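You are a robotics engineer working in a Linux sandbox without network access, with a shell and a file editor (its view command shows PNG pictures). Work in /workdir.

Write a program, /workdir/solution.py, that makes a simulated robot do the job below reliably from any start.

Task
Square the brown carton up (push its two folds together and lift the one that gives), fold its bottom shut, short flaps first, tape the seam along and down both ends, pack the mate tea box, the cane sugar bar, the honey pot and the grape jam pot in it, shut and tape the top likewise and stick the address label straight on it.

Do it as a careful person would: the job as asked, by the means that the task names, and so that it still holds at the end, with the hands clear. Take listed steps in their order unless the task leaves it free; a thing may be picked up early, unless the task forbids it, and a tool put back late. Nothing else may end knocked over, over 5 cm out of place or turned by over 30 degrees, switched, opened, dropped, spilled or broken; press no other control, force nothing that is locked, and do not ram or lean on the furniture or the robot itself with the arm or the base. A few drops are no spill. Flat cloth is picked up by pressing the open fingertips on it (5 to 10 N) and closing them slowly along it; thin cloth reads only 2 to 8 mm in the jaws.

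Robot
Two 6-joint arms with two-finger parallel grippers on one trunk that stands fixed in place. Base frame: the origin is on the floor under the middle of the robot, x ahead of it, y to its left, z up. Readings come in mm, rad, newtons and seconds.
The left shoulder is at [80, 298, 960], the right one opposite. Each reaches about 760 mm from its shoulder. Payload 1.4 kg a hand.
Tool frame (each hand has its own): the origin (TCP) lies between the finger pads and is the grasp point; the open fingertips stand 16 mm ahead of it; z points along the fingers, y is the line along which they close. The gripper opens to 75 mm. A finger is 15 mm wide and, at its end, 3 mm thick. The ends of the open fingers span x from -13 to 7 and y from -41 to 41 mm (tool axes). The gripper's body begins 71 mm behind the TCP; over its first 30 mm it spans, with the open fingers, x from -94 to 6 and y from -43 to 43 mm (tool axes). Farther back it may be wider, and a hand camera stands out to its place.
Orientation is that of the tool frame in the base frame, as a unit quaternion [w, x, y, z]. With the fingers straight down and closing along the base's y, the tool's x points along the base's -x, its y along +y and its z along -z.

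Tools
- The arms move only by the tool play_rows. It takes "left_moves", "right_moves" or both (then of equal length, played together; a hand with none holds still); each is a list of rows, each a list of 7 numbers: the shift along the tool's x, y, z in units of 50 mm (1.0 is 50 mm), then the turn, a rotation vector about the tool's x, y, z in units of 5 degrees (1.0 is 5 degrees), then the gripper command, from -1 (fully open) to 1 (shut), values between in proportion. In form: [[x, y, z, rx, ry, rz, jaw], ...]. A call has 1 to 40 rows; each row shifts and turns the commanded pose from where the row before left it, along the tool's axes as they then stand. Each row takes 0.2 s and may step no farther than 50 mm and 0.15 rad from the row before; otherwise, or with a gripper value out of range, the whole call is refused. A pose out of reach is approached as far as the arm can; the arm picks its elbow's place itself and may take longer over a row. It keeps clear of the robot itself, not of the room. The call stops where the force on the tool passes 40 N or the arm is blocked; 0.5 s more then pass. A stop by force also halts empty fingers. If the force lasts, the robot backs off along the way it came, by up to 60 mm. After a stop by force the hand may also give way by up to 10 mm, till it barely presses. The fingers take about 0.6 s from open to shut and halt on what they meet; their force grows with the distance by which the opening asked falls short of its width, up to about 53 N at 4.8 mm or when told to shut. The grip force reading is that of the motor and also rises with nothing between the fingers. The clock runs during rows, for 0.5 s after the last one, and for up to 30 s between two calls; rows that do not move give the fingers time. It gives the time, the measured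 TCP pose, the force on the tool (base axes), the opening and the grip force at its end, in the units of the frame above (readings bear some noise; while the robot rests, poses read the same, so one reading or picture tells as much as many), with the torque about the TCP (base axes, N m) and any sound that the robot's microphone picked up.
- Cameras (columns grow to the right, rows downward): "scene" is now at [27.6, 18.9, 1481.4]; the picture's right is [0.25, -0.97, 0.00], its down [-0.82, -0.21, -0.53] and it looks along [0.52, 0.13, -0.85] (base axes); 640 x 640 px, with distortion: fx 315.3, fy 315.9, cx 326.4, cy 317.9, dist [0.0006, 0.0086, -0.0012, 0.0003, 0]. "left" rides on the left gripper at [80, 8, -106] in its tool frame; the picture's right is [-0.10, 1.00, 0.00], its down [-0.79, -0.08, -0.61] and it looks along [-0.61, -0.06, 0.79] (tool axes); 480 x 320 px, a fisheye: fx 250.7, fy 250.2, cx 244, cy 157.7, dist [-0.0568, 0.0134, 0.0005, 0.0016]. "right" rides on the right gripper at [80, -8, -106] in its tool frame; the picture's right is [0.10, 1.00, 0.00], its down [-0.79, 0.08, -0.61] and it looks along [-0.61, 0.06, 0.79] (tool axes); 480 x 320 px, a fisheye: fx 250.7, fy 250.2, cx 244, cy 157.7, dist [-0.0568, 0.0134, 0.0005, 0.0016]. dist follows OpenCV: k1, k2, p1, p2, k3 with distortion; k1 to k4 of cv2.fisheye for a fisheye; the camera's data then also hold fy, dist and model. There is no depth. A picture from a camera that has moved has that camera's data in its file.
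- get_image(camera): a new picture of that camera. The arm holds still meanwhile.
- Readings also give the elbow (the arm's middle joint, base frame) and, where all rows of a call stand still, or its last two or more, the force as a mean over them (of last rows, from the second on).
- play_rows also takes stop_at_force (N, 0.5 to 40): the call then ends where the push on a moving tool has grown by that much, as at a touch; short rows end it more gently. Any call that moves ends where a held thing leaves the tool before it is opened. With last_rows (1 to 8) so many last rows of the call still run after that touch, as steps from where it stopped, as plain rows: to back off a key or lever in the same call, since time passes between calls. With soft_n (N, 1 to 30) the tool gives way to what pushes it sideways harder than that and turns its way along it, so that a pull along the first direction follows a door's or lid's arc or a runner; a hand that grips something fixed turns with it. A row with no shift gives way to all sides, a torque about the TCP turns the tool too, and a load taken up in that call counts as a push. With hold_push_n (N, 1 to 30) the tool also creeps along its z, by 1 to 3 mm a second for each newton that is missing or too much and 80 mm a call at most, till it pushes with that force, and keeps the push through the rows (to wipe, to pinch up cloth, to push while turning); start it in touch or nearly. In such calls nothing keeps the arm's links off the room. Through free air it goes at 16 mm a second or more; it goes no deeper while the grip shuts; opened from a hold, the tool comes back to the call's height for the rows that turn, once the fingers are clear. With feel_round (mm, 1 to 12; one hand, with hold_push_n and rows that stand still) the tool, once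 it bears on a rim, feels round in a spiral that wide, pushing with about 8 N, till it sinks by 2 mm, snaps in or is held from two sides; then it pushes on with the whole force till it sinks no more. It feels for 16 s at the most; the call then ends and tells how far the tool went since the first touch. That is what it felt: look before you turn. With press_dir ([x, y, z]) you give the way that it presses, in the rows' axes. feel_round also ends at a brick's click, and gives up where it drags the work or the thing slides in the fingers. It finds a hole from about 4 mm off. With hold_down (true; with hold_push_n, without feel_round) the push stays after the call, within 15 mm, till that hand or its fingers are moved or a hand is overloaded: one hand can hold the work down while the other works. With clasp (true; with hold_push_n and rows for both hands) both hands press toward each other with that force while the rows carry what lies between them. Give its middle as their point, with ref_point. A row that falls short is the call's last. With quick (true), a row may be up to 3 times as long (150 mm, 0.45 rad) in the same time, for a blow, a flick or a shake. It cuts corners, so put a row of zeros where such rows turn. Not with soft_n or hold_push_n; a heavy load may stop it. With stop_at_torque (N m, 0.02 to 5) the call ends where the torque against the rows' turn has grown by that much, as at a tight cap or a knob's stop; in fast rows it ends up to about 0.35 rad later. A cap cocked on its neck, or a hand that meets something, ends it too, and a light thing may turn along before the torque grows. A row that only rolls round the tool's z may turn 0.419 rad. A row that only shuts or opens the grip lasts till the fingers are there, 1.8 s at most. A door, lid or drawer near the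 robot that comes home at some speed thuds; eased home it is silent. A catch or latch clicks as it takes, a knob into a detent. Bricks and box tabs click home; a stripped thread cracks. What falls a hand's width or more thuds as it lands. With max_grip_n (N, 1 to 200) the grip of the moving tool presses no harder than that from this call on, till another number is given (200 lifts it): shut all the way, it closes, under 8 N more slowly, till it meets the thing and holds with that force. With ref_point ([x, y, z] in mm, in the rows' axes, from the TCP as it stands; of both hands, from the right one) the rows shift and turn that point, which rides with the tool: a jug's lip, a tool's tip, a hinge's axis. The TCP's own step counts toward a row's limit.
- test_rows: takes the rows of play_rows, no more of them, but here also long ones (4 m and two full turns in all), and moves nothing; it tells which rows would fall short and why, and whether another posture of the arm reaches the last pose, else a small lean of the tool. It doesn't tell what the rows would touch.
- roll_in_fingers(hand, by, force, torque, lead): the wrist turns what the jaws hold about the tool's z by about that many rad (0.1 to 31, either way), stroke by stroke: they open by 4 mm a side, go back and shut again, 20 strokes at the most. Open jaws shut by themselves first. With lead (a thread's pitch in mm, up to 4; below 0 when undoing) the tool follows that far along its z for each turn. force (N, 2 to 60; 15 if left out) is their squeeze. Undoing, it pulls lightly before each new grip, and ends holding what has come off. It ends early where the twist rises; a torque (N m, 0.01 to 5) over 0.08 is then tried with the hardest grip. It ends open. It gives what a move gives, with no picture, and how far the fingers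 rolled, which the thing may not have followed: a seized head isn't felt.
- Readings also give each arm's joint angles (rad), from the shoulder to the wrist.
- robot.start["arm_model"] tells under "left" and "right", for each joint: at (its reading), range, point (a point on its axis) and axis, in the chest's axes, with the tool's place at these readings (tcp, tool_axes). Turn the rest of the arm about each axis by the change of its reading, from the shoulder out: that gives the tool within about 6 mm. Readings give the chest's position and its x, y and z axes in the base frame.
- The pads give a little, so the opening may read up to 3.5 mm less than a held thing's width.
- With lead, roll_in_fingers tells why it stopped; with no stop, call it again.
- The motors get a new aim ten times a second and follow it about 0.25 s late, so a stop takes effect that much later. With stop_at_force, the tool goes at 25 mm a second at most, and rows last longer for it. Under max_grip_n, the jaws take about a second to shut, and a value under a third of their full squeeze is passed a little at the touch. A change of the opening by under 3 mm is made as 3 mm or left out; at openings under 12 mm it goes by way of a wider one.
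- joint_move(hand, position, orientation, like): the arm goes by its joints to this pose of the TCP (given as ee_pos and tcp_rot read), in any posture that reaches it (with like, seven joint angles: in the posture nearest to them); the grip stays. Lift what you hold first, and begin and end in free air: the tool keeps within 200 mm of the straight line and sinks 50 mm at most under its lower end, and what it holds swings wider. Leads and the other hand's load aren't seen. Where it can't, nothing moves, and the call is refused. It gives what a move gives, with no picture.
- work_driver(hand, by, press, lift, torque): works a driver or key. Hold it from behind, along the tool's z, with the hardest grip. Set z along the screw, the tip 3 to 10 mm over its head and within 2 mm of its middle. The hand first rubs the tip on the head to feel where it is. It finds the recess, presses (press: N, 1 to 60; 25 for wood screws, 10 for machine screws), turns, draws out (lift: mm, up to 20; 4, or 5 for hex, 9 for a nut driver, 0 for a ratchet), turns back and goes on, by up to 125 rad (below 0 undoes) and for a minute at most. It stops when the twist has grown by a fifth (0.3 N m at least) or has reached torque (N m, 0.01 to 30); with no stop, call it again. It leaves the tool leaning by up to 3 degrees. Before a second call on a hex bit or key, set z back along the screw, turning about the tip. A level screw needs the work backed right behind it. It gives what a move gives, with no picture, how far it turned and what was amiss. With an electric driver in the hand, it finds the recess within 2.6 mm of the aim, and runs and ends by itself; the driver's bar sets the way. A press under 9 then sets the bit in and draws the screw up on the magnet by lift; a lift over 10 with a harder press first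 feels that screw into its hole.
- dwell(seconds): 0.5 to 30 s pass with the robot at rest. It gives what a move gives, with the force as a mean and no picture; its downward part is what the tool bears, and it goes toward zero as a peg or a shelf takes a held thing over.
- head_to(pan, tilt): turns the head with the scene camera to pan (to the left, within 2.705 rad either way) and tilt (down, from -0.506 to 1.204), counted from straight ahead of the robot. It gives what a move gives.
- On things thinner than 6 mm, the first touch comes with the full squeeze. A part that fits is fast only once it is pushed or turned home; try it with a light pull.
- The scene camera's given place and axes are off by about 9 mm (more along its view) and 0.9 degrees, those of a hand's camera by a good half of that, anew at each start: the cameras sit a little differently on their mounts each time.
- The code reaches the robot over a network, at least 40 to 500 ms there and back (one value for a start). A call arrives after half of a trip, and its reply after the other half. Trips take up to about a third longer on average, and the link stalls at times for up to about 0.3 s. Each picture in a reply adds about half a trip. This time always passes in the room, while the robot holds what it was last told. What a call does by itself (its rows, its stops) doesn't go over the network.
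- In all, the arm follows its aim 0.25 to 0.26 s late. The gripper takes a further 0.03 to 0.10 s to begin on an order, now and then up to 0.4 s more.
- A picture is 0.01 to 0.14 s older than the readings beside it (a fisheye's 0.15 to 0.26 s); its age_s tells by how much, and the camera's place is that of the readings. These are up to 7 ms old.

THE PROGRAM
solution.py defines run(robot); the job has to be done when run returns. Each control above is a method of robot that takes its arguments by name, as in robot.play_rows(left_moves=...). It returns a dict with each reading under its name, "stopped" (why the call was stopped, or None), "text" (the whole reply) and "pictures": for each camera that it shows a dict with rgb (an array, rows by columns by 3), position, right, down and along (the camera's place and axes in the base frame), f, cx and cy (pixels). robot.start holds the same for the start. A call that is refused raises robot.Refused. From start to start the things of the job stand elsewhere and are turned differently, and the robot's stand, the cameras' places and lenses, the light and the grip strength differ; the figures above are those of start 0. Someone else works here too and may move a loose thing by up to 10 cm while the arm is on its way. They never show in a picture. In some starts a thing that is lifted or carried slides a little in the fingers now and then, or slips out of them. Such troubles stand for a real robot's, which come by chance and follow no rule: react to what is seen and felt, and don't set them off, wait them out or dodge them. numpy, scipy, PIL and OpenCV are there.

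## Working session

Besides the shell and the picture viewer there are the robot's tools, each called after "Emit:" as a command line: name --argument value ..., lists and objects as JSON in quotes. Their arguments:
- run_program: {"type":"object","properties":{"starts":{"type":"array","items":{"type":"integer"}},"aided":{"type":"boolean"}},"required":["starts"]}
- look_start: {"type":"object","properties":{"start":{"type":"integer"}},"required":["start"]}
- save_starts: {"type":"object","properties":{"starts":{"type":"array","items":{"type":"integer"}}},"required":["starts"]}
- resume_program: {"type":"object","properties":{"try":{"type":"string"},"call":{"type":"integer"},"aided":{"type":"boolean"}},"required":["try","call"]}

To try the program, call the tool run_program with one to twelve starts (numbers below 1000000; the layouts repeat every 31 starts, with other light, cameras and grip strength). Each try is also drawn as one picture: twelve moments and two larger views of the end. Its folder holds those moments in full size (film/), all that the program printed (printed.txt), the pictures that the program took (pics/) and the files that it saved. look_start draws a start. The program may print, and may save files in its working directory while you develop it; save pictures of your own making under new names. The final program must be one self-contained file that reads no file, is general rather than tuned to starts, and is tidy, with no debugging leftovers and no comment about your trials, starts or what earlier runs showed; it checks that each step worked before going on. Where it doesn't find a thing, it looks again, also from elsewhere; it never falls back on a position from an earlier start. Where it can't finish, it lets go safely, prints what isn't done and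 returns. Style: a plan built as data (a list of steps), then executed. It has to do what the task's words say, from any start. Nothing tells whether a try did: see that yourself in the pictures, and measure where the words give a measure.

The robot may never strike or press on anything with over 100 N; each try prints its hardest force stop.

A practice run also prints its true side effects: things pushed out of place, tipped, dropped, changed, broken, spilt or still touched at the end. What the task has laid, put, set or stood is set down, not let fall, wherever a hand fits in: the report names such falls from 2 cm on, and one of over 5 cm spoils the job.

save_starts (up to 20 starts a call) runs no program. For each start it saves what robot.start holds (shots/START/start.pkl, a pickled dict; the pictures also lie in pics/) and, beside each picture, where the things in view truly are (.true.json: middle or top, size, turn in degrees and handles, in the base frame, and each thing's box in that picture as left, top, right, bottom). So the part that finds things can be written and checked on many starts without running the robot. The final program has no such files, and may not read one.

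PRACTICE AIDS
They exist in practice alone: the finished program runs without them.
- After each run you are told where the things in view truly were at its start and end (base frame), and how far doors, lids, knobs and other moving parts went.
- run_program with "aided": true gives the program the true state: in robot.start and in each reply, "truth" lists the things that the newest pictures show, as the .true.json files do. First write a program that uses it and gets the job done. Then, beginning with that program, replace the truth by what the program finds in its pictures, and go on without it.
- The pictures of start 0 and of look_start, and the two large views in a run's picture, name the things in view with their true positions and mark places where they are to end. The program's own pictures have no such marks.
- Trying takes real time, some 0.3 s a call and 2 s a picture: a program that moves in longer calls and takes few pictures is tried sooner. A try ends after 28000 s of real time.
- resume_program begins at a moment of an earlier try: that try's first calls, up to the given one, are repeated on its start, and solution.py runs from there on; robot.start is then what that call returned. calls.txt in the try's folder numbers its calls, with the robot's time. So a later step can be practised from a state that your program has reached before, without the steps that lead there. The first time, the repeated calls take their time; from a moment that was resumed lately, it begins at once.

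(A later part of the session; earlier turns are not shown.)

```bash
cd /workdir; cat src/30_motion.py src/80_plan.py
```

```text
# ---------------------------------------------------------------- motion


class Trouble(Exception):
    """A step did not work."""


class Arms:
    """Moves the two arms along paths of true joint angles, and keeps the aims that the motors were last given."""

    def __init__(self, robot):
        self.robot, self.reply = robot, robot.start
        self.aim = {hand: self.read(hand) for hand in HANDS}
        self.asked = {hand: min(self.opening(hand), FULL_OPENING) for hand in HANDS}
        self.load = {hand: None for hand in HANDS}
        self.adrift = {hand: False for hand in HANDS}

    def call(self, name, **arguments):
        reply = getattr(self.robot, name)(**arguments)
        if "left_ee_pos" in reply:
            self.reply = reply
        return reply

    def read(self, hand):
        w, x, y, z = self.reply[hand + "_tcp_rot"]
        axes = Rotation.from_quat([x, y, z, w]).as_matrix()
        return inverse(hand, self.reply[hand + "_ee_pos"] + SHIFT[hand], axes, at=0)[0]

    def pose(self, hand):
        return forward(hand, self.joints(hand))

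    def tip(self, hand, at=TIP):
        point, axes = self.pose(hand)
        return point + axes @ at

    def opening(self, hand):
        return self.reply[hand + "_gripper_width"]

    def joints(self, hand):
        return self.read(hand) + misreading(hand, self.read(hand))

    def aimed(self, hand):
        return self.aim[hand] + misreading(hand, self.aim[hand])

    def balls(self, hand, q=None):
        q = self.joints(hand) if q is None else q
        return Balls(*body(hand, q, self.opening(hand), self.extra(hand)))

    def extra(self, hand):
        return self.load[hand] and self.load[hand].balls

    def bearing_load(self, hand, q):
        load = self.load[hand]
        return q if load is None else loaded(hand, q, Z * load.weight, load.centre)

    def push(self, hand, at=TIP):
        """The force that the tool puts on its work, from how far the soft joints lag their aim."""
        q = self.joints(hand)
        torque = STIFFNESS * (self.aimed(hand) - self.bearing_load(hand, q))
        lever = jacobian(hand, q, self.tip(hand, at))[:3].T
        return np.linalg.lstsq(lever / FRICTION[:, None], torque / FRICTION, rcond=None)[0]

    def play(self, paths, pace=30, **options):
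        """Plays joint paths of equal length, at most `pace` mm a row."""
        paths = {hand: np.vstack([self.aim[hand]] + [within_reach(hand, self.bearing_load(hand, q)) - misreading(hand, q)
                                                     for q in np.atleast_2d(path)]) for hand, path in paths.items()}
        counts = np.max([rows_needed(hand, path, pace) for hand, path in paths.items()], axis=0)
        aims = {hand: np.vstack([np.linspace(a, b, n + 1)[1:] for a, b, n in zip(path, path[1:], counts)])
                for hand, path in paths.items()}
        for first in range(0, counts.sum(), 40):
            part = {hand: aims[hand][first:first + 40] for hand in aims}
            reply = self.call("play_rows", **{hand + "_moves": self.rows(hand, part[hand]) for hand in part}, **options)
            short = any(hand + " hand out of reach, approached as far as the arm can" in reply for hand in part)
            if reply["stopped"] or short:
                for hand in part:
                    self.aim[hand] = self.read(hand)
                    self.adrift[hand] |= short and not reply["stopped"]
                raise Trouble("an arm was stopped on its way")

    def anchor(self, hand):
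        """After rows that fell short the robot's aim is unknown; a joint move in free air sets it anew."""
        self.aim[hand], self.adrift[hand] = self.read(hand), False
        self.call("joint_move", hand=hand, position=list(self.reply[hand + "_ee_pos"]),
                  orientation=list(self.reply[hand + "_tcp_rot"]), like=list(self.reply[hand + "_joint angles"]))

    def rows(self, hand, aims):
        rows = []
        for aim in aims:
            (last_point, last_axes), (point, axes) = forward(hand, self.aim[hand]), forward(hand, aim)
            rows.append([*(last_axes.T @ (point - last_point) / 50).tolist(),
                         *(to_rotvec(last_axes.T @ axes) / (5 * DEG)).tolist(),
                         float(1 - 2 * self.asked[hand] / FULL_OPENING)])
            self.aim[hand] = aim
        return rows

    def grip(self, opening, *hands, **options):
        self.asked.update(dict.fromkeys(hands, opening))
        self.call("play_rows", **{hand + "_moves": self.rows(hand, [self.aim[hand]] * 4) for hand in hands}, **options)

    def settle(self, goals, within=1.5, at=TIP):
        """Friction leaves a soft arm off its aim; this aims beyond until the point `at` is where the postures put it."""
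        for _ in range(4):
            ways = {hand: place_of(hand, q, at) - self.tip(hand, at) for hand, q in goals.items()}
            if max(map(norm, ways.values())) < within:
                break
            self.play({hand: self.unloaded(hand, self.aimed(hand)) + np.clip(q - self.joints(hand), -0.04, 0.04) * 0.8
                       for hand, q in goals.items()}, 8)

    def unloaded(self, hand, q):
        return 2 * q - self.bearing_load(hand, q)

    def relax(self, *hands):
        self.play({hand: self.joints(hand) for hand in hands}, pace=12)

    def shift(self, ways, pace=15):
        """Moves the fingertips of each hand straight from where they are."""
        parts = np.linspace(0, 1, int(max(map(norm, ways.values())) / 20) + 2)[1:]
        self.play({hand: [backed(hand, self.joints(hand), by * part) for part in parts] for hand, by in ways.items()}, pace)

    def travel(self, hand, goal, obstacles, opening=None, pace=45):
        """Takes one arm through free air to a posture, round the obstacles and the other arm."""
        if opening is not None:
            self.asked[hand] = opening
        if self.adrift[hand]:
            self.anchor(hand)
        obstacles = obstacles + [self.balls(OTHER[hand])]
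        widest = max(self.asked[hand], self.opening(hand))
        self.play({hand: route(hand, self.joints(hand), goal, widest, obstacles, self.extra(hand))}, pace)

    def park(self, hand, obstacles):
        if np.abs(self.aimed(hand) - parked(hand)).max() > 0.1:
            self.travel(hand, parked(hand), obstacles)

    def begin(self, starts, obstacles, opening=None):
        """Brings the hands to these postures; an arm that is in the way, or has no posture, is parked first."""
        def room(hand):
            return clearance(hand, starts[hand], FULL_OPENING, [self.balls(OTHER[hand])], self.extra(hand))

        hands = sorted(starts, key=room, reverse=True)
        if len(hands) == 1 or room(hands[0]) < 30:
            self.park(OTHER[hands[0]], obstacles)
        for hand in hands:
            self.travel(hand, starts[hand], obstacles, opening)


def rows_needed(hand, path, pace):
    points, axes = forward(hand, np.linspace(path[:-1], path[1:], 9))
    shift = 8 * norm(np.diff(points, axis=0)).max(0)
    turn = 8 * norm(np.diff(axes, axis=0).reshape(8, -1, 9)).max(0) / np.sqrt(2)
    sweep = np.abs(np.diff(path, axis=0)).max(1)
    return np.ceil(np.maximum(shift / pace, np.maximum(turn, sweep) / min(0.12, pace * 0.004)) + 1e-6).astype(int)


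def parked(hand):
    return inverse(hand, vec(260, 440 * SIDE[hand], 1030), pointing(35 * SIDE[hand], 15))[0]


def route(hand, start, goal, opening, obstacles, extra):
    """The cheapest chain of straight joint moves; the links between candidates are checked only when needed."""
    nodes = [start, goal]
    for end in (start, goal):
        point, axes = forward(hand, end)
        inward = unit((arm_base(hand) - point) * vec(1, 1, 0))
        for away in (Z, -axes[:, 2], unit(Z + inward), unit(Z - axes[:, 2])):
            for far in (60, 130, 220):
                nodes.append(within_reach(hand, inverse(hand, point + away * far, axes, at=0)[0]))
    random = np.random.default_rng(0)
    between = start + (goal - start) * random.uniform(0, 1, (60, 1))
    nodes += list(within_reach(hand, between + random.normal(vec(0, -0.5, 0, 0, 0, 0), 0.4, (60, 6))))
    nodes = np.array(nodes)
    gaps = clearance(hand, nodes, opening, obstacles, extra)
    usable = gaps > 15
    usable[:2] = True
    nodes, ends = nodes[usable], gaps[:2]
    length = norm((nodes[:, None] - nodes[None]) * vec(450, 450, 350, 200, 200, 120))
    cost, known = length + 30, np.eye(len(nodes), dtype=bool)
    for _ in range(300):
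        before = dijkstra(cost, indices=0, return_predecessors=True)[1]
        chain = [1]
        while chain[0]:
            chain.insert(0, before[chain[0]])
        fresh = [(a, b) for a, b in zip(chain, chain[1:]) if not known[a, b]]
        if not fresh:
            break
        for a, b in fresh:
            q = np.linspace(nodes[a], nodes[b], int(length[a, b] / 16) + 3)
            wanted = np.full(len(q), 30.0)
            for end, gap in zip((start, goal), ends):
                wanted = np.minimum(wanted, gap - 1 + 0.15 * norm(forward(hand, q)[0] - forward(hand, end)[0]))
            lack = np.maximum(0, wanted - clearance(hand, q, opening, obstacles, extra))
            cost[a, b] = cost[b, a] = length[a, b] + 30 + lack.max() ** 2 * 4 + lack.sum() * 3
            known[a, b] = known[b, a] = True
    return nodes[chain[1:]]


PLAN = ['survey', 'turn_gun', 'clear_away', 'shift_flat', 'square_up', 'stand_bottom_up', 'true_up', 'fold_short_flaps', 'fold_long_flaps', 'turn_for_taping', 'ready_gun', 'tape', 'put_gun_aside',
        'turn_over', 'ready_for_flaps', 'pack tea', 'pack sugar', 'pack honey', 'pack jam', 'fold_short_flaps', 'fold_long_flaps', 'turn_for_taping', 'ready_gun', 'tape', 'put_gun_aside', 'put_gun_back', 'stick_label', 'smooth_label']
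```

```bash
cd /workdir; cat src/60_plans.py src/62_gun_plans.py
```

```text
# ---------------------------------------------------------------- ways of handling the carton

FLOOR = [Box((750, 0, TABLE - 40), (940, 1500, 80), work=TIPS)]
UNKNOWN_ROOM = [Box((750, 0, TABLE), (940, 1500, 160)), Box((900, 0, 870), (440, 1000, 280))]


def effort(paths):
    return sum(path.strain + path.cost for path in paths)


def easiest(paths):
    return min(((effort([path]), path) for path in paths), key=lambda plan: plan[0])


def tight(gap, roomy=25):
    """The strain of a carried thing that passes another at this distance."""
    return strain(90, gap, roomy)


def hands_for(first, second):
    """Which of two places each hand takes: the left one takes that which lies farther to the left."""
    return dict(zip(HANDS, (0, 1) if first[1] > second[1] else (1, 0)))


def pinch_station(carton, index, obstacles, tilts, places, away=0, skip=(), ways=(0.5,)):
    """The station of a hand that pinches an upper flap, or that stands `away` from it, ready to slide on."""
    tilt, roll, place, way = grid(tilts, (0, 180), places, ways)
    hinge, along, normal = carton.flap(index, carton.upper[index])
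    edge = np.cross(normal, along)
    axes = np.column_stack([edge, normal, along]) @ pointing(0, tilt, 0, roll)
    return (hinge + along * 50 + edge * place[:, None] + unit(along - (along + axes[:, :, 2]) * way[:, None]) * away, axes,
            obstacles + carton.boxes(skip=skip), abs(tilt) / 200 + abs(place) / 200)


def pinch_stations(cartons, index, obstacles, tilts, places, ways=(0.5,)):
    """Stations for a hand that slides on to an upper flap, holds it through these states and slides off it."""
    return [pinch_station(carton, index, obstacles, tilts, places, away, ways=ways)
            for carton, away in [(cartons[0], 52)] + [(carton, 0) for carton in cartons] + [(cartons[-1], 52)]]


def nudging_path(states, spot, inward, obstacles):
    """The shut fingertips come down beside the flat carton and push its edge through these states."""
    tilt, lean, roll = grid(range(-15, 46, 15), range(-45, 46, 15), range(0, 360, 90))
    stations = []
    for carton, gap, high in [(states[0], 12, 80), (states[0], 12, 0), *[(state, 0, 0) for state in states], (states[-1], 12, 40)]:
        push = carton.axes @ inward
        axes, point = pointing(bearing(push), tilt, lean, roll), vec(*carton.place(*spot)[:2], TABLE + 2 + high) - push * gap
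        stations.append((touching(point, -push, axes), axes, FLOOR + obstacles + carton.boxes(work=range(12), by=FINGERS),
                         abs(tilt - 10) / 40 + abs(lean) / 60))
    return *easiest(Path(hand, stations, rigid=True, roomy=12) for hand in HANDS), states


def nudging_plan(flat, things):
    """The push that brings the flat carton nearest to a place with room for the hands at both folds."""
    def poorness(carton):
        beside = carton.place(np.outer((-1, 1), (205, 240, 290)), vec(20, 60, 110))
        room = min((thing.distance(beside) - vec(20, 40, 55)).min() for thing in things)
        return (np.maximum(0, 1 - room / 30) ** 2 * 3 + things.crowding(carton, 25, 90)
                + (wrap(bearing(carton.axes[:, 0]) + 82) / 25) ** 2 + (norm(carton.centre[:2] - vec(480, -20)) / 120) ** 2)

    pushes = [(vec(x, 0, 126 * side), -Z * side) for x in (-160, -120, -80, 0, 80, 120, 160) for side in (1, -1)]
    pushes += [(vec(186 * side, 0, z), -X * side) for z in (-100, -35, 0, 35, 100) for side in (1, -1)]
    options, least = [], min(10, flat.room(things) - 2)
    for spot, inward in pushes:
        states = nudged(flat, spot, inward)
        for count, state in enumerate(states[1:], 2):
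            if state.room(things) < least:
                break
            options.append((poorness(state), states[:count], spot, inward))
    options.sort(key=lambda option: option[0])
    return cheapest((nudging_path(*option[1:], things) for option in options), 5, 40)


SQUARING = (2, 2, 2, 24, 45, 62, 76, 90, 106, 85, 65, 50)


def squaring_paths(flat, obstacles):
    """The left hand stops the first fold while the right one lifts the second and pushes it over."""
    along, yaw = flat.axes[:, 0], bearing(flat.axes[:, 0])
    front = flat.wall(3)[0] - along * 8
    states = [lying(front, yaw, corner) for corner in np.maximum(SQUARING, flat.corner)]
    lean, roll, more = grid(range(-45, 46, 15), (90, 270), (-20, -10, 0, 10))
    dislike = abs(lean) / 100 + abs(more) / 20
    options = []
    for offset in (0, -30, 30):
        stations = {hand: [] for hand in HANDS}
        for step, carton in enumerate(states):
            gap, high = {0: (20, 75), 1: (20, 0), len(states) - 1: (22, 12)}.get(step, (0, 0))
            aside, lower = carton.axes[:, 2] * offset + Z * high, 14 * min(1, carton.corner / 90) ** 2
            first = front - along * (LENGTH / 2 + 3 + 1.5 * high * (step > 0)) + aside
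            second = carton.wall(0)[0] + carton.axes @ heading(carton.corner) * (WIDTH / 2 - lower) + aside + Z
            second += along * (gap + max(0, lower * np.cos(carton.corner * DEG)))
            panels = lying(front, yaw, min(carton.corner, 85)).boxes(work=range(12), by=FINGERS)
            stations["left"].append((first, pointing(yaw, 34 + more, lean, roll), FLOOR + obstacles + panels, dislike))
            stations["right"].append((second, pointing(yaw + 180, 30 - carton.corner / 12 + more, lean, roll),
                                      FLOOR + obstacles + carton.boxes(work=range(12), by=FINGERS), dislike))
        paths = {"left": Path("left", stations["left"], roomy=14, rigid=True)}
        paths["right"] = Path("right", [(point, axes, near + [paths["left"].balls(2)], dislike)
                                        for point, axes, near, dislike in stations["right"]], roomy=14)
        options.append((effort(paths.values()) + abs(offset) / 100, paths))
    return *min(options, key=lambda option: option[0]), states


def carrying_path(tube, goal, obstacles, flaps, above):
    """One hand pinches one of these flaps and carries the carton to its goal."""
    states = carried(tube, goal.but(corner=tube.corner), above)
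    options = []
    for index in flaps:
        places = range(-90, 91, 30) if index > 1 else (-50, -25, 0, 25, 50)
        stations = pinch_stations(states, index, FLOOR + obstacles, range(-90, 91, 10), places, (0.45, 0.95))
        options += [Path(hand, stations, 36, rigid=True, roomy=14) for hand in HANDS]
    cost, path = easiest(options)
    return cost + tight(min(carton.room(obstacles) for carton in states[2:]) + 3), path, states


def facing_flaps(carton, pair):
    """The short (0) or long (1) flap that each hand works on."""
    return {hand: 2 * pair + k for hand, k in hands_for(carton.wall(2 * pair)[0], carton.wall(2 * pair + 1)[0]).items()}


def shaping_paths(states, obstacles):
    """Each hand pinches a short flap, and together they take the carton through these states."""
    flaps = facing_flaps(states[-1], 0)
    stations = {hand: pinch_stations(states, flaps[hand], FLOOR + obstacles, range(-60, 61, 15), (-48, -24, 0, 24, 48))
                for hand in HANDS}
    paths = pair_paths(stations, opening=36, rigid=True, roomy=16)
    return effort(paths.values()) + tight(min(carton.room(obstacles) for carton in states[1:]) + 3), paths, states


def clasping_paths(first, goal, obstacles):
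    """Both hands press the pad of one finger on a long wall near its end, and swing the carton on to its end."""
    spot = vec(87 * goal.axes[2, 0], 0, -16)
    states, stations = tumbled(first, goal, spot, 68), {}
    slant, swing, roll, part = grid((40, 47, 54), range(-90, 1, 10), (90, 270), (0.7, 0.85, 1))
    stops = [(first, 35), (first, 12)] + [(state, 0) for state in states] + [(goal, 12), (goal, 35)]
    for hand, index in facing_flaps(goal, 1).items():
        stations[hand] = []
        for carton, gap in stops:
            middle, normal, _ = carton.wall(index)
            turn = crosswise(carton) * (swing + part * min(np.arccos(min(1, -carton.axes[2, 2])) / DEG, 68))[:, None]
            axes = from_rotvec(turn * DEG) @ pointing(bearing(-normal), slant, 0, roll)
            inward = axes[:, :, 1] * -np.sign(axes[:, :, 1] @ normal)[:, None]
            point = middle + carton.axes @ spot + normal * (CARD / 2 + gap) + inward * FULL_OPENING / 2
            stations[hand].append((point, axes, FLOOR + obstacles + carton.boxes(work=[index], by=8), abs(slant - 50) / 30 + (1 - part) * 3))
    paths = pair_paths(stations, opening=FULL_OPENING, rigid=True, roomy=14, stride=50)
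    return effort(paths.values()) + tight(min(carton.room(obstacles) for carton in states[1:]) + 3), paths, states


def quarter_turned(carton, x, y, yaw):
    """The carton at this place after a quarter turn that takes its upper side away from the robot."""
    across = crosswise(carton)
    return carton.but(centre=vec(x, y, 0), axes=rot_z(yaw + 90 - bearing(across)) @ from_rotvec(across * 90 * DEG) @ carton.axes).rested()


def upending_plan(carton, things):
    x, y, _ = carton.centre
    goals = [quarter_turned(carton, *place) for place in zip(*grid((x, x + 15, x + 30), (y, y - 30), (-25, -12, 0)))]
    goals.sort(key=lambda goal: things.crowding(goal, 50, 110) + norm((goal.centre - carton.centre)[:2]) / 100
               + norm(crosswise(goal) - heading(78)))
    return cheapest((clasping_paths(carton, goal, things) for goal in goals), 3, 12)


def righting_path(first, goal, obstacles):
    """One hand pinches the uppermost flap of the carton that stands on its end, and rolls it on to its bottom."""
    index = int(first.axes[2, 0] < 0)
    states = tumbled(first, goal, (first.flap(index, 0)[0] - first.centre) @ first.axes, 36)
    states = [state.folded({index: np.interp(state.axes[2, 2], (0, 0.6, 0.9), (0, -20, 0))}) for state in states]
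    stations = pinch_stations(states, index, FLOOR + obstacles, range(-90, 91, 10), (-50, -25, 0, 25, 50), (0.45, 0.95))
    cost, path = easiest(Path(hand, stations, 36, rigid=True, roomy=14) for hand in HANDS)
    return cost + tight(min(carton.room(obstacles) for carton in states[1:]) + 3), path, states


def righting_plan(carton, things):
    goals = [quarter_turned(carton, *place) for place in zip(*grid(range(440, 541, 20), range(-100, 61, 20), range(-75, -24, 10)))]
    goals.sort(key=lambda goal: things.crowding(goal, 50, 85) + norm((goal.centre - carton.centre)[:2]) / 200
               + crosswise(goal)[1] / 2)
    return cheapest((righting_path(carton, goal, things) for goal in goals), 3, 40)


def slid(first, last):
    """The states of the standing carton as it slides from one place to another."""
    yaw, swing = bearing(first.axes[:, 0]), wrap(bearing(last.axes[:, 0]) - bearing(first.axes[:, 0]), 180)
    steps = int(max(abs(swing) / 18, norm(last.centre - first.centre) / 60, abs(last.corner - first.corner) / 22)) + 2
    return [first.but(centre=first.centre + (last.centre - first.centre) * vec(part, part, 0), axes=rot_z(yaw + swing * part),
                      corner=first.corner + (last.corner - first.corner) * part) for part in np.linspace(0, 1, steps)[1:]]


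def short_flap_paths(carton, obstacles):
    """Both hands push the short flaps in, each with the pad of its outer finger, as far as the goods let them."""
    flaps, stations, deepest = facing_flaps(carton, 0), {}, 135 if max(carton.lower) < 80 else 124
    first = min(carton.upper[:2])
    stops = [(first, 100, 14), (first, 58, 12), *[(angle, 58, 2) for angle in np.linspace(first + 15, deepest, 9)],
             (90, 58, 2), (55, 58, 12), (55, 58, 50)]
    tilt, lean, roll = grid(range(-30, 41, 10), range(-30, 31, 10), (90, 270))
    for hand, index in flaps.items():
        inward = -carton.wall(index)[1]
        axes = pointing(bearing(inward), tilt, lean, roll)
        aside = axes[:, :, 1] * np.sign(axes[:, :, 1] @ inward)[:, None] * 22 + carton.wall(3)[1] * 22
        stations[hand] = []
        for angle, out, gap in stops:
            now = carton.folded({0: angle, 1: angle})
            hinge, along, normal = now.flap(index, angle)
            stations[hand].append((hinge + along * out + normal * gap + aside, axes, obstacles + now.boxes(skip=[4 + index]),
                                   (lean / 20) ** 2 * 0.2 + ((tilt - angle / 4) / 20) ** 2 * 0.3))
    paths = pair_paths(stations, opening=44, roomy=25)
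    for hand, path in paths.items():
        path.pushing = np.array([loaded(hand, q, -carton.flap(flaps[hand], angle)[2] * (1.5 + angle / 55) * (gap < 5))
                                 for q, (angle, _, gap) in zip(path.q, stops)])
    return effort(paths.values()), paths


FIRST_FLAP = (0, 0, 15, 30, 42, 50, 60, 68)
SECOND_FLAP = ((0, 30, 0), (0, 8, 0), (3, 0, 4), (12, 0, 7), (25, 0, 7), (40, 0, 6), (55, 0, 6), (70, 0, 6), (85, 0, 6),
               (92, 0, 7))


def long_flap_paths(carton, obstacles):
    """One hand turns the first long flap while the other keeps both short ones down and then pushes the second."""
    turner, helper, first, second = "left", "right", 2, 3
    away, level = carton.wall(second)[1], carton.folded({0: 90, 1: 90})
    lean, swing = grid((0, -8, -16), (-10, 0, 10))
    axes = pointing(bearing(-carton.axes[:, 0]) + swing, 46, lean, 180)
    point = carton.place(-63, -swing, HEIGHT / 2 - 10)
    bridge = Path(helper, [(point + away * aside + Z * high, axes, obstacles, abs(lean + 8) / 30 + abs(swing) / 15)
                           for aside, high in ((0, 110), (0, 35), (0, 0), (20, 0), (30, 110))], 10, rigid=True)
    stations = []
    for step, angle in enumerate(FIRST_FLAP, -1):
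        near = [bridge.balls(3)] if step < 4 else []
        near += [level.folded({second: a}).boxes()[4 + second] for a in (20, 40, 60, 80)] * (step == 4)
        now = level.folded({first: angle, second: 90 * (step > 4)})
        stations.append(pinch_station(now, first, obstacles + near, range(50, 81, 5), (-95, -85), 52 * (step < 0), [4 + first]))
    turn = Path(turner, stations, 6, rigid=True, roomy=10)
    tilt, lean, roll, place = grid((30, 45, 60), range(-45, 46, 15), range(0, 360, 45), range(-60, 61, 30))
    axes, stations = pointing(bearing(-away), tilt, lean, roll), []
    for angle, gap, _ in SECOND_FLAP:
        now = level.folded({first: 50, second: angle})
        hinge, along, normal = now.flap(second, angle)
        point = hinge + along * 62 + normal * (2 + gap) + carton.axes[:, 0] * place[:, None]
        stations.append((touching(point, normal, axes), axes, obstacles + [turn.balls(5)] + now.boxes(work=[4 + second]),
                         (lean / 30) ** 2 * 0.2 + ((tilt - 45) / 20) ** 2 * 0.3 + abs(place) / 200))
    push = Path(helper, stations, 0, rigid=True, roomy=10)
    return effort([bridge, turn, push]), bridge, turn, push


def cheapest(options, good, tries=99):
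    """The first plan that costs no more than `good`, else the best of those tried."""
    best = None
    for _, plan in zip(range(tries), options):
        best = plan if best is None or plan[0] < best[0] else best
        if best[0] <= good:
            break
    return best


def sound(plan, what):
    if plan[0] > 20:
        raise Trouble(f"there is no room or reach to {what}")
    return plan[1:]


def closing_places(things, lower):
    """Places where the flaps can be folded, the best first; `lower` is the angle of the flaps that the carton stands on."""
    places = [standing(x, y, yaw, lower=[lower] * 4) for x, y, yaw in
              zip(*grid(range(430, 506, 15), range(-75, 46, 20), (-68, -76) if lower else (-64, -72)))]
    return sorted(places, key=lambda place: things.crowding(place, 50, 70) + norm(place.centre[:2] - vec(450, -15)) / 60
                  + place.axes[0, 0] * bool(lower))


def standing_path(tube, goal, obstacles, slope):
    """One hand scoops the lying tube's upper flap up till it lines up with the fingers, pinches it and stands the tube up."""
    def edge(carton):
        hinge, along, _ = carton.flap(2, 0)
        return hinge + along * FLAP

    lifted = pitched(tube, slope)
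    states = carried(lifted, goal.but(corner=tube.corner))
    stations = pinch_stations(states, 2, FLOOR + obstacles, range(-70, 71, 10), range(-60, 61, 30))
    scoop = []
    for (point, axes, _, dislike), part, above in zip(stations[:1] + stations[1:2] * 3, (0, 0, 0, 0.4), (14, 14, 26, 26)):
        now = pitched(tube, slope * part)
        scoop.append((point + edge(now) - edge(lifted) + lifted.axes[:, 1] * above, axes,
                      FLOOR + obstacles + now.boxes(skip=[6]), dislike))
    cost, path = easiest(Path(hand, scoop + stations[1:], 56, rigid=True, roomy=14) for hand in HANDS)
    return cost + slope / 20 + tight(min(carton.room(obstacles) for carton in states[2:]) + 3), path, states


def standing_plan(tube, things):
    """Stands the lying tube bottom up, if possible where its flaps can be folded."""
    goals = closing_places(things, 0)[:8:4]
    goals += [goals[0].but(axes=rot_z(bearing(tube.axes[:, 0])))]
    return cheapest((standing_path(tube, goal, things, slope) for goal in goals for slope in (20, 30, 40)), 3.5)
# ---------------------------------------------------------------- ways of handling the tape gun
# The gun's frame has its origin in the roller, x away from the handle and y toward the roll.

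ROLLER, HUB = 12.0, vec(-104, 65, 0)
GUN_BALLS = np.array([(*(HUB + heading(angle) * 30 + Z * side), 24) for angle in range(0, 360, 60) for side in (-6, 6)]
                     + [(x, 34.5, 0, 16) for x in range(-274, -169, 25)] + [(-45, 28, z, 10) for z in (-14, 14)])
END = LENGTH / 2 + CARD / 2
TOP = HEIGHT / 2 + CARD
TAIL = 48.0


class GunGrip:
    """How the right hand holds the gun: its fingertips and axes in the gun's frame, and the gun's parts in the hand's."""

    weight = 4.6

    def __init__(self, tip, axes):
        self.tip, self.axes = tip, axes
        self.at, self.centre = self.in_hand(vec(0, 0, 0)), self.in_hand(vec(-120, 55, 0))
        self.balls = np.column_stack([self.in_hand(GUN_BALLS[:, :3]), GUN_BALLS[:, 3]])

    def in_hand(self, points):
        return (points - self.tip) @ self.axes + TIP

    def slid(self, change):
        return GunGrip(self.tip + change[:3], from_rotvec(change[3:] * DEG) @ self.axes)


GUN_GRIPS = CARRYING_GRIP, TAPING_GRIP = (GunGrip(vec(-194, 34.5, -16), pointing(0, 15)),
                                          GunGrip(vec(-181, 34.5, -16), pointing(0, 10, 0, 180)))


def tape_edges(eye):
    """The edges of the tape on the roll and round the roller: those at its sides, and those below."""
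    sides, below = [], []
    for middle, radius, span in ((HUB, 53, 65), (vec(0, 0, 0), ROLLER, 130)):
        lowest = bearing(eye - middle) + np.arccos(radius / norm((eye - middle)[:2])) / DEG
        point, *arc = middle + heading(lowest - np.r_[0, np.linspace(20, span, 9)]) * radius
        sides += [line(a + Z * side, b + Z * side, a) for a, b in zip(arc, arc[1:]) for side in (-24, 24)]
        below.append(line(point - Z * 20, point + Z * 20, middle, 5))
    return np.vstack(sides), np.vstack(below)


def fit_grip(view, point, axes, grip):
    """How the upright gun truly sits in the hand that stands at this pose, and how much of the tape's edges shows."""
    images = view.tones[..., 2] + view.tones[..., 0], view.tones[..., 0] - view.tones[..., 1]
    parts = tape_edges(grip.tip + grip.axes @ ((view.position - point) @ axes - TIP))

    def model(change):
        seat = grip.slid(change)
        return [(view, image, np.stack([point + seat.in_hand(edges[:, 0]) @ axes.T,
                                        *[edges[:, k] @ seat.axes @ axes.T for k in (1, 2)]], 1))
                for image, edges in zip(images, parts)]

    def evidence(change):
        falls = [np.clip(sample(image, at - out * 1.5) - sample(image, at + out * 1.5), -0.5, 0.5)
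                 for _, image, edges in model(change) for at, out in [across(view, edges)]]
        return np.nansum(np.concatenate(falls)) - ((change / spread) ** 2).sum() / 4

    spread = vec(6, 1.5, 4, 0.7, 2.5, 0.7)
    first = max(np.column_stack(grid(range(-15, 16, 3), [0], range(-9, 10, 3), [0], range(-7, 8), [0])), key=evidence)
    change, trust = refine(model, np.zeros(6), spread, (2, 2), first=first)
    return grip.slid(change), trust.mean()


def level_gun(pose, high=0):
    """The roller's place and the gun's axes as it lies at a pose on the table, or hangs above it."""
    return vec(*pose[:2], TABLE + 29 + high) - rot_z(pose[2]) @ HUB, rot_z(pose[2])


def gun_path(grip, pose, obstacles):
    """The right hand's path down to the lying gun."""
    stops = [level_gun(pose, high) for high in (65, 30, 0)]
    return Path("right", [(point, axes @ grip.axes, obstacles, 0) for point, axes in stops], 50, grip.at, roomy=10)


def regrip_pose(home, obstacles):
    """A pose near the gun's own at which the hand can take it both ways round."""
    def crowding(pose):
        point, axes = level_gun(pose)
        room = min((thing.distance(point + GUN_BALLS[:, :3] @ axes.T) - GUN_BALLS[:, 3]).min() for thing in obstacles)
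        reach = min(inverse("right", point, axes @ grip.axes, grip.at)[1] for grip in GUN_GRIPS)
        return strain(reach, room, 40) + norm(pose - home) / 150 + abs(pose[1] + 500) / 60

    poses = sorted(np.column_stack(grid(range(480, 621, 20), range(-520, -299, 20), range(20, 71, 10))), key=crowding)
    return cheapest(((effort([gun_path(grip, pose, obstacles) for grip in GUN_GRIPS]) + crowding(pose), pose)
                     for pose in poses), 1.5, 30)


def gun_axes(carton, pitch):
    """The gun upright over the seam, its roller lower than its handle by `pitch`."""
    return rot_z(bearing(carton.axes[:, 0])) @ rot_y(pitch) @ rot_x(90)


STROKE = ((END + 55, TOP + 45, 80), (END + 45, TOP - TAIL, 86), (END + ROLLER, TOP - TAIL, 86), (END + ROLLER, TOP, 86),
          (END - 10, TOP + ROLLER, 80), (40, TOP + ROLLER, 80), (-40, TOP + ROLLER, 50), (-END + 10, TOP + ROLLER, 38),
          (-END - 2 * ROLLER, TOP, 35), (-END - ROLLER, TOP - TAIL, 35), (-END - ROLLER, TOP - TAIL, 65),
          (-END - 40, TOP + 40, 55))


def taping_paths(carton, obstacles):
    """The gun's stroke, the left hand's hold across the seam at its start, and its hold beside it at its end."""
    shut, grip = carton.folded(dict.fromkeys(range(4), 90)), TAPING_GRIP
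    near, more = obstacles + shut.boxes(work=range(4, 8)), vec(-8, -4, 0, 4, 8)
    stroke = Path("right", [(shut.place(x, 0, z), gun_axes(shut, pitch + more) @ grip.axes, near, abs(more) / 10)
                            for x, z, pitch in STROKE], 22, grip.at, grip.balls, stride=50, roomy=10)
    stroke.pitches = [pitch + more[pick] for (_, _, pitch), pick in zip(STROKE, stroke.picks)]
    tilt, roll = grid((10, 20, 30, 40), (0, 180))
    axes, clear = pointing(bearing(shut.axes[:, 0]), tilt, 0, roll), [stroke.balls(step) for step in range(6)]
    gap = FLAP / 2 * (np.sin(carton.upper[3] * DEG) - np.sin(carton.upper[2] * DEG))
    across = Path("left", [(shut.place(-78, gap * part, TOP + high), axes, near + clear, abs(tilt - 30) / 30)
                           for high, part in ((90, 1), (45, 1), (20, 0.3), (2, 0))], FULL_OPENING, rigid=True, roomy=30)
    tilt, lean, roll, place = grid(range(0, 46, 15), range(-45, 1, 15), range(-135, 181, 45), range(-30, 71, 25))
    axes, clear = pointing(bearing(shut.axes[:, 0]), tilt, lean, roll), [stroke.balls(step) for step in range(7, 11)]
    beside = Path("left", [(shut.place(place, 50, TOP + high), axes, near + clear, abs(lean) / 100 + tilt / 150)
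                           for high in (45, 2)], 0, rigid=True, roomy=35)
    return effort([stroke, across, beside]), stroke, across, beside


def taping_place(carton, things):
    """The place near this one where the shut carton is taped most easily."""
    places = [carton.but(centre=vec(x, y, carton.centre[2]), axes=rot_z(bearing(vec(x, y, 0) - arm_base("left")) + turn))
              for x, y, turn in zip(*grid(range(450, 531, 20), range(-70, 31, 25), (6, 11)))]
    places.sort(key=lambda place: things.crowding(place, 60, 95) + norm(place.centre - carton.centre) / 150)
    return cheapest(((taping_paths(place, FLOOR + things)[0] + tight(place.room(things)), place) for place in places), 4, 14)
```

```bash
cd /workdir; cat src/40_things.py src/55_eyes.py src/64_goods_plans.py src/66_label_plans.py
```

```text
# ---------------------------------------------------------------- the things of the job

TABLE = 740.0
LENGTH, WIDTH, HEIGHT, FLAP, CARD = 224.0, 154.0, 101.0, 75.0, 4.0
GYRATION = 130.0
GOODS = {"tea": (95, 52, 42), "sugar": (80, 48, 36), "honey": (52, 52, 46), "jam": (52, 52, 46)}
POTS = ("honey", "jam")


def solids(name, pose):
    """The obstacles that a thing makes at this x, y and yaw."""
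    axes = rot_z(pose[2])

    def at(x, y, z):
        return vec(*pose[:2], TABLE) + axes @ vec(x, y, z)

    if name in POTS:
        return [Can(at(0, 0, 23), 26, 46)]
    if name in GOODS:
        return [Box(at(0, 0, GOODS[name][2] / 2), GOODS[name], axes)]
    return {"label": [Box(at(26, 0, 37), (118, 120, 75), axes), Box(at(0, 0, 74), (114, 76, 2), axes)],
            "gun": [Can(at(0, 0, 29), 53, 58), Box(at(-121, -32, 24), (122, 24, 48), axes),
                    Box(at(-60, -30, 29), (50, 50, 58), axes), Box(at(85, -32, 28), (100, 28, 56), axes @ rot_z(-38))],
            "leaflet": [Box(at(92, 0, 120), (50, 430, 330), axes @ rot_y(30))]}[name]


class Bench(list):
    """The obstacles that these things make on a table with this near edge and these sides."""

    def __init__(self, poses, near, right, left):
        super().__init__(solid for name, pose in poses.items() for solid in solids(name, pose))
        self.near, self.right, self.left = near, right, left

    def crowding(self, carton, roomy, inset=0):
        """How poor a place is for the carton, whose middle has to be `inset` from the table's edge."""
        return strain(90, carton.room(self), roomy) + 30 * (carton.centre[0] < self.near + inset)


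class Carton:
    """The carton: its middle, its axes (x along the long walls, z through the ends) and its corner angle.

    Flap angles count from open (0) to shut (90), for the ends +z and -z and the walls +x, -x, +y and -y."""

    def __init__(self, centre, axes, upper=(0, 0, 0, 0), lower=(0, 0, 0, 0), corner=90):
        self.centre, self.axes, self.corner = np.asarray(centre, float), axes, corner
        self.upper, self.lower = list(upper), list(lower)

    def but(self, **changes):
        return Carton(**{**vars(self), **changes})

    def folded(self, angles):
        """The same carton with the upper flaps of this dict at their angles."""
        return self.but(upper=[angles.get(index, angle) for index, angle in enumerate(self.upper)])

    def half_round(self, axis):
        """The same carton, described in axes that are turned half round their x (0) or z (2)."""
        if axis == 2:
            order = (1, 0, 3, 2)
            return Carton(self.centre, self.axes @ rot_z(180), *[[end[k] for k in order] for end in (self.upper, self.lower)], self.corner)
        order = (0, 1, 3, 2)
        return Carton(self.centre, self.axes @ rot_x(180), *[[end[k] for k in order] for end in (self.lower, self.upper)], 180 - self.corner)

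    def facing(self):
        """The same carton, described so that its wall 3 is the nearer long one."""
        return self.half_round(2) if self.axes[:, 0] @ heading(-45) < 0 else self

    def place(self, x=0.0, y=0.0, z=0.0):
        return self.centre + np.stack(np.broadcast_arrays(x, y, z), -1) @ self.axes.T

    def wall(self, index):
        """Middle, outward normal and width of a wall."""
        sign, across = (1, -1)[index % 2], self.axes @ heading(self.corner)
        if index < 2:
            return self.centre + sign * self.axes[:, 0] * LENGTH / 2, sign * np.cross(across, self.axes[:, 2]), WIDTH
        return self.centre + sign * across * WIDTH / 2, sign * self.axes[:, 1], LENGTH

    def flap(self, index, angle, end=1):
        """Middle of the hinge, direction from it to the free edge and outward normal of a flap."""
        middle, normal, _ = self.wall(index)
        up, cos, sin = self.axes[:, 2] * end, np.cos(angle * DEG), np.sin(angle * DEG)
        return middle + up * (HEIGHT / 2 - CARD * (index < 2)), up * cos - normal * sin, normal * cos + up * sin

    def boxes(self, work=(), skip=(), by=TIPS):
        """The panels as obstacles. Walls are numbered 0 to 3, upper flaps 4 to 7 and lower flaps 8 to 11."""
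        parts = []
        for index in range(4):
            middle, normal, width = self.wall(index)
            parts.append((middle, normal, self.axes[:, 2], width + CARD, HEIGHT))
        for end, angles in ((1, self.upper), (-1, self.lower)):
            for index, angle in enumerate(angles):
                hinge, along, normal = self.flap(index, angle, end)
                parts.append((hinge + along * FLAP / 2, normal, along, self.wall(index)[2] - 6, FLAP))
        return [Box(middle, (CARD, width, length), np.column_stack([normal, np.cross(along, normal), along]),
                    by * (k in work)) for k, (middle, normal, along, width, length) in enumerate(parts) if k not in skip]

    def outline(self):
        """Points along the edges of all panels."""
        along = np.linspace(-1, 1, 7)
        rim = np.array([(0, a, b) for a in along for b in (-1, 1)] + [(0, a, 0) for a in (-1, 0, 1)])
        return np.vstack([box.centre + rim * box.half @ box.axes.T for box in self.boxes()])

    def room(self, things):
        points = self.outline()
        return min(thing.distance(points).min() for thing in things)

    def rested(self, above=0.0):
        return self.but(centre=self.centre + Z * (TABLE + CARD / 2 + above - self.outline()[:, 2].min()))


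def lying(front, yaw, corner):
    """The carton on the long wall whose middle is at `front`. Its end +z is the bottom."""
    axes = rot_z(yaw) @ rot_x(90)
    return Carton(vec(*front[:2], TABLE + CARD / 2) + axes @ heading(corner) * WIDTH / 2, axes, corner=corner)


def standing(x, y, yaw, **state):
    return Carton(vec(x, y, 0), rot_z(yaw), **state).rested()


def nudged(flat, spot, inward):
    """The states of the flat carton after each 20 mm that a fingertip pushes its edge at this spot."""
    states = [flat]
    for _ in range(6):
        now = states[-1]
        push = now.axes @ inward
        lever = np.cross(now.axes @ spot, push)[2] / GYRATION
        step = 20 / (1 + lever ** 2)
        states.append(now.but(centre=now.centre + push * step, axes=rot_z(lever * step / GYRATION / DEG) @ now.axes))
    return states


def pitched(tube, angle):
    """The lying tube with its bottom end lifted by this angle."""
    hinge, along, _ = tube.flap(3, 0, -1)
    edge, turn = hinge + along * FLAP, from_rotvec(np.cross(tube.axes[:, 2], Z) * angle * DEG)
    return tube.but(centre=edge + turn @ (tube.centre - edge), axes=turn @ tube.axes)


def carried(first, last, above=15.0):
    """The states of the carton as it is lifted, turned and set down again."""
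    turn = to_rotvec(last.axes @ first.axes.T)
    steps = int(max(norm(turn) / (18 * DEG), norm(last.centre - first.centre) / 60, 1)) + 2
    return [first] + [first.but(centre=first.centre + (last.centre - first.centre) * part,
                                axes=from_rotvec(turn * part) @ first.axes).rested(above)
                      for part in np.linspace(0, 1, steps)] + [last]


def crosswise(carton):
    """The level direction across the carton's long walls that points to the left."""
    return carton.axes[:, 1] * np.sign(carton.axes[1, 1])


def tumbled(first, goal, spot, hanging):
    """The states of the carton as it is lifted at a spot till it hangs at this angle, and rolled down on its next side."""
    feet = np.array([point for point in goal.outline() if point[2] < TABLE + 8])
    edge, falling, rising = feet[(feet @ np.cross(crosswise(goal), Z)).argmin()], [], []
    for angle in np.linspace(hanging, 90, int((90 - hanging) / 12) + 2):
        back = from_rotvec(crosswise(goal) * (angle - 90) * DEG)
        falling.append(goal.but(centre=edge + back @ (goal.centre - edge), axes=back @ goal.axes))
    swing = bearing(crosswise(goal)) - bearing(crosswise(first))
    for part in np.linspace(0, 1, 7):
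        axes = rot_z(swing * part) @ from_rotvec(crosswise(first) * hanging * part * DEG) @ first.axes
        place = first.place(*spot) + (falling[0].place(*spot) - first.place(*spot)) * part
        rising.append(first.but(centre=place - axes @ spot, axes=axes).rested(min(14, 30 * part)))
    return rising + falling


# ---------------------------------------------------------------- looking

HEAD = {"pan": 0.0, "tilt": 1.05}
SURVEY_POSTURES = {
    "left": ((17, 24, 118, 16, -58, -52), (-21, 47, 64, 65, -61, -36), (-46, 45, 58, 68, 25, -91),
             (-15, 38, 67, 73, 1, 6), (-57, 51, 64, 68, 34, 101), (0, -29, 156, 15, -17, 106)),
    "right": ((-22, 24, 109, 51, 55, 92), (31, -16, 149, -14, 28, 105), (53, 19, 98, 62, -31, 51),
              (18, 29, 86, 48, -4, -35), (34, 41, 70, 78, -12, -100), (75, 32, 104, 30, -64, -98))}
CAMERA_SPREAD = {"scene": vec(7, 6, 9, 0.55, 0.55, 0.55), **dict.fromkeys(HANDS, vec(4.5, 3.5, 6, 0.3, 0.3, 0.3))}
JOINT_SPREAD, VIEW_SPREAD = vec(0.45, 0.35, 0.5, 2.7, 1.8, 2.5), vec(1.2, 1.2, 1.2, 0.2, 0.2, 0.2)
LANDMARKS = ("flat", "honey", "jam", "label", "tea", "sugar")


class Eyes:
    """Takes pictures and knows how far off the cameras sit on their mounts."""

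    def __init__(self, arms):
        self.arms, self.errors, self.mounts = arms, {camera: np.zeros(6) for camera in CAMERA_SPREAD}, {}
        for hand in HANDS:
            view, (point, axes) = View(arms.reply["pictures"][hand]), forward(hand, arms.read(hand))
            self.mounts[hand] = axes.T @ (view.position - point), axes.T @ view.axes

    def corrected(self, view):
        if view.camera == "scene":
            return view.moved(self.errors["scene"])
        point, axes = forward(view.camera, view.joints + misreading(view.camera, view.joints))
        other, (place, attitude), error = copy.copy(view), self.mounts[view.camera], self.errors[view.camera]
        other.position, other.axes = point + axes @ (place + error[:3]), axes @ from_rotvec(error[3:] * DEG) @ attitude
        return other

    def raw(self, camera):
        view = View(self.arms.call("get_image", camera=camera)["pictures"][camera])
        view.camera = camera
        if camera in HANDS:
            axes = view.axes @ self.mounts[camera][1].T
            view.joints = inverse(camera, view.position + SHIFT[camera] - axes @ self.mounts[camera][0], axes, at=0)[0]
        view.tones = tones_of(self.corrected(view), [self.arms.balls(hand) for hand in HANDS])
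        view.shades = np.where(np.isnan(view.tones), np.nan, view.rgb / 100).astype(np.float32)
        return view

    def look(self, camera="scene"):
        return self.corrected(self.raw(camera))

    def calibrate(self, views, poses):
        """Finds the joints' offsets and the cameras' errors with which all views agree on where the things are."""
        def model(numbers):
            sixes, places = numbers[:-3 * len(poses)].reshape(-1, 6), numbers[-3 * len(poses):].reshape(-1, 3)
            self.errors = dict(zip(CAMERA_SPREAD, sixes))
            for hand, offset in zip(HANDS, sixes[3:]):
                set_offset(hand, offset * DEG)
            seen = [self.corrected(view).moved(change) for view, change in zip(views, [np.zeros(6), *sixes[5:]])]
            return [(seen[k], image, placed(edges, places[n])) for k, n, image, edges in sights]

        spread = np.concatenate([*CAMERA_SPREAD.values(), *[JOINT_SPREAD] * 2, *[VIEW_SPREAD] * (len(views) - 1)])
        numbers = start = np.r_[spread * 0, np.ravel(list(poses.values()))]
        for rough, reaches in ((True, (32, 22, 14, 9, 6, 4)), (False, (3, 2))):
            sights = [(k, n, LOOKS[name].image(view) if rough else view.shades, LOOKS[name].outline(view, pose))
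                      for k, view in enumerate(views) for n, (name, pose) in enumerate(poses.items())
                      if name == "flat" or not np.isnan(sample(view.tones, view.project(vec(*pose[:2], TABLE)))).any()]
            numbers, trust = refine(model, start, np.r_[spread, (40, 40, 5) * len(poses)], reaches, first=numbers)
        model(numbers)
        self.debug = numbers, trust, model
        return trust.mean()

    def carton(self, expected):
        carton, shown = fit_carton(self.look(), expected)
        if shown < 0.6:
            raise Trouble("the carton is not to be seen as it should stand")
        return carton


# ---------------------------------------------------------------- ways of handling the goods

PLACES_IN_CARTON = {"tea": (54, 31), "sugar": (58, -32), "honey": (-70, -19), "jam": (-70, 40)}
GRIP_DEPTH = 18
WORKING_ROOM = Box((520, -10, TABLE), (500, 480, 200))


class Held:
    """One of the goods in a hand whose fingertips are at this point, with these axes."""

    weight = 1.0

    def __init__(self, name, pose, point, axes):
        length, width, height = GOODS[name]
        middles = vec(*pose[:2], TABLE + height / 2) + heading(pose[2]) * np.linspace(-1, 1, 3)[:, None] * (length - width) / 2
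        self.balls = np.column_stack([(middles - point) @ axes + TIP, np.full(3, width * 0.62)])
        self.centre = self.balls[1, :3]


def moving_path(name, pose, point, yaw, taking, leaving, high):
    """A hand's path down to one of the goods, and down from `high` to set it at this point and yaw.

    `taking` and `leaving` are the obstacles at the two places."""
    length, width, height = GOODS[name]
    turns, swings, places = (range(0, 360, 30), (-16, -8, 0), [0]) if name in POTS else ((0, 180), [0], (0, 20))
    turn, half, swing, place, tilt, lean = grid(turns, (0, 180), swings, places, (-20, 0, 15, 25, 30, 35, 40), (-10, -5, 0, 5, 10))
    first, last = rot_z(pose[2] + turn + half), rot_z(yaw) @ rot_x(lean) @ rot_z(half + swing)
    grip, dislike = X * place[:, None] + Z * (height - GRIP_DEPTH), abs(tilt) / 100 + abs(lean) / 30 + place / 100
    starts, ends = vec(*pose[:2], TABLE) + np.einsum("kij,kj->ki", first, grip), point + np.einsum("kij,kj->ki", last, grip)
    first, last = first @ pointing(0, tilt), last @ pointing(0, tilt)
    stations = [(starts - first[:, :, 2] * back + Z * z, first, taking, dislike) for back, z in ((70, 15), (35, 8), (0, 0), (0, 70))]
    stations += [(ends + Z * z, last, leaving, dislike) for z in np.linspace(high, 5, 6)]
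    cost, path = easiest(Path(hand, stations, width + 12, stride=360, roomy=12, rigid=True) for hand in HANDS)
    pick = path.picks[0]
    return cost, path, Held(name, pose, starts[pick], first[pick]), vec(*point[:2], yaw)


def packing_path(name, pose, carton, things):
    """The path that takes one of the goods to its place in the carton."""
    point = carton.place(*PLACES_IN_CARTON[name], CARD - HEIGHT / 2)
    return moving_path(name, pose, point, bearing(carton.axes[:, 0]), FLOOR + things + carton.boxes(),
                       FLOOR + things + carton.boxes(work=range(12), by=FINGERS), HEIGHT + FLAP + 20)


def squaring_room(flat, fixtures):
    """The room that the flat carton and the hands at its folds need, and more if it has to be shifted first."""
    axes = rot_z(bearing(flat.axes[:, 0]))
    if squaring_paths(flat, fixtures)[0] > 5:
        return [Can(flat.centre, 270, 200)]
    return [Box(flat.centre, (410, 290, 200), axes), Box(flat.centre, (600, 120, 200), axes)]


def parking_plan(name, pose, things, reserved, carton):
    """Takes one of the goods to a spot outside the reserved room, from which it can be packed in this carton."""
    spots = np.column_stack(grid(np.arange(things.near + 55, 680, 25), np.arange(things.right + 60, things.left - 60, 25), [TABLE]))
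    room = np.min([thing.distance(spots + Z * 20) for thing in things + reserved], axis=0) - GOODS[name][0] / 2
    dislike = strain(90, room, 45) + norm(spots[:, :2] - pose[:2]) / 250 + abs(spots[:, 0] - 480) / 400

    def plan(index, turn):
        spot = spots[index]
        yaw = bearing(spot - arm_base(HANDS[int(spot[1] < 0)])) + turn
        cost, *rest = moving_path(name, pose, spot, yaw, FLOOR + things, FLOOR + things, 70)
        return (cost + dislike[index] + (cost < 20 and packing_path(name, vec(*spot[:2], yaw), carton, things)[0] / 2), *rest)

    return cheapest((plan(index, turn) for index in dislike.argsort() for turn in ([0] if name in POTS else (0, -45, 45))), 4, 12)
# ---------------------------------------------------------------- ways of handling the label
# Its stops tell how far the fingertips are behind and above their grip on the label, and their tilt.

LABEL_SIZE, FEEDER_TOP, LABEL_ASIDE = (114, 76), TABLE + 75, 28
PEELING = ((54, 11, 78), (22, 2, 78), (0, 0, 78), (0, 9, 78), (4, 26, 78), (19, 46, 78), (40, 71, 78))
STICKING = ((0, 100, 72), (-3, 65, 72), (-3, 45, 72), (-2, 25, 70), (0, 10, 68), (0, 4, 66), (9, 5, 66), (22, 6, 66),
            (42, 15, 66), (50, 60, 66))


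class HeldLabel:
    """The room that the label takes as it droops from the fingertips."""

    weight, centre = 0.0, TIP
    balls = np.array([(x, 0, z, 30) for x in (-15, 15) for z in (50, 90)], float)


def label_path(pose, carton, obstacles):
    """A hand's path that peels the label off by its free end and lays it on the carton, far end first."""
    swing, roll, less = grid(range(-75, 76, 15), (90, 270), (0, 8, 16, 24))
    grip = np.column_stack([np.full(len(swing), -43), -swing * 0.3, np.zeros(len(swing))])
    dislike, near = (swing / 30) ** 2 + less / 10, obstacles + carton.boxes(work=range(4, 8), by=FINGERS)

    def stations(middle, yaw, stops, less):
        return [(middle + grip @ rot_z(yaw).T - heading(yaw + swing) * back + Z * high,
                 pointing(yaw + swing, tilt - less, 0, roll), near, dislike) for back, high, tilt in stops]

    both = (stations(vec(*pose[:2], FEEDER_TOP - 1), pose[2], PEELING, less)
            + stations(carton.place(0, LABEL_ASIDE, TOP), bearing(carton.axes[:, 0]), STICKING, 0))
    return easiest(Path(hand, both, 14, stride=360, roomy=10, rigid=True) for hand in HANDS)


def wiping_path(pose, carton, obstacles):
    """The shut fingertips stroke the label along its length, lane by lane."""
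    tilt, roll = grid((0, 15, 30, 45), (90, 270))
    axes, near = pointing(pose[2], tilt, 0, roll), obstacles + carton.boxes(work=range(4, 8))
    stations = [(vec(*pose[:2], carton.centre[2] + TOP + high) + rot_z(pose[2]) @ vec(x, y, 0), axes, near, abs(tilt - 15) / 30)
                for y in (-9, 9, 27, -27) for x, high in ((48, 16), (48, 0), (-52, 0), (-52, 16))]
    return easiest(Path(hand, stations, 0, roomy=10, rigid=True) for hand in HANDS)
```

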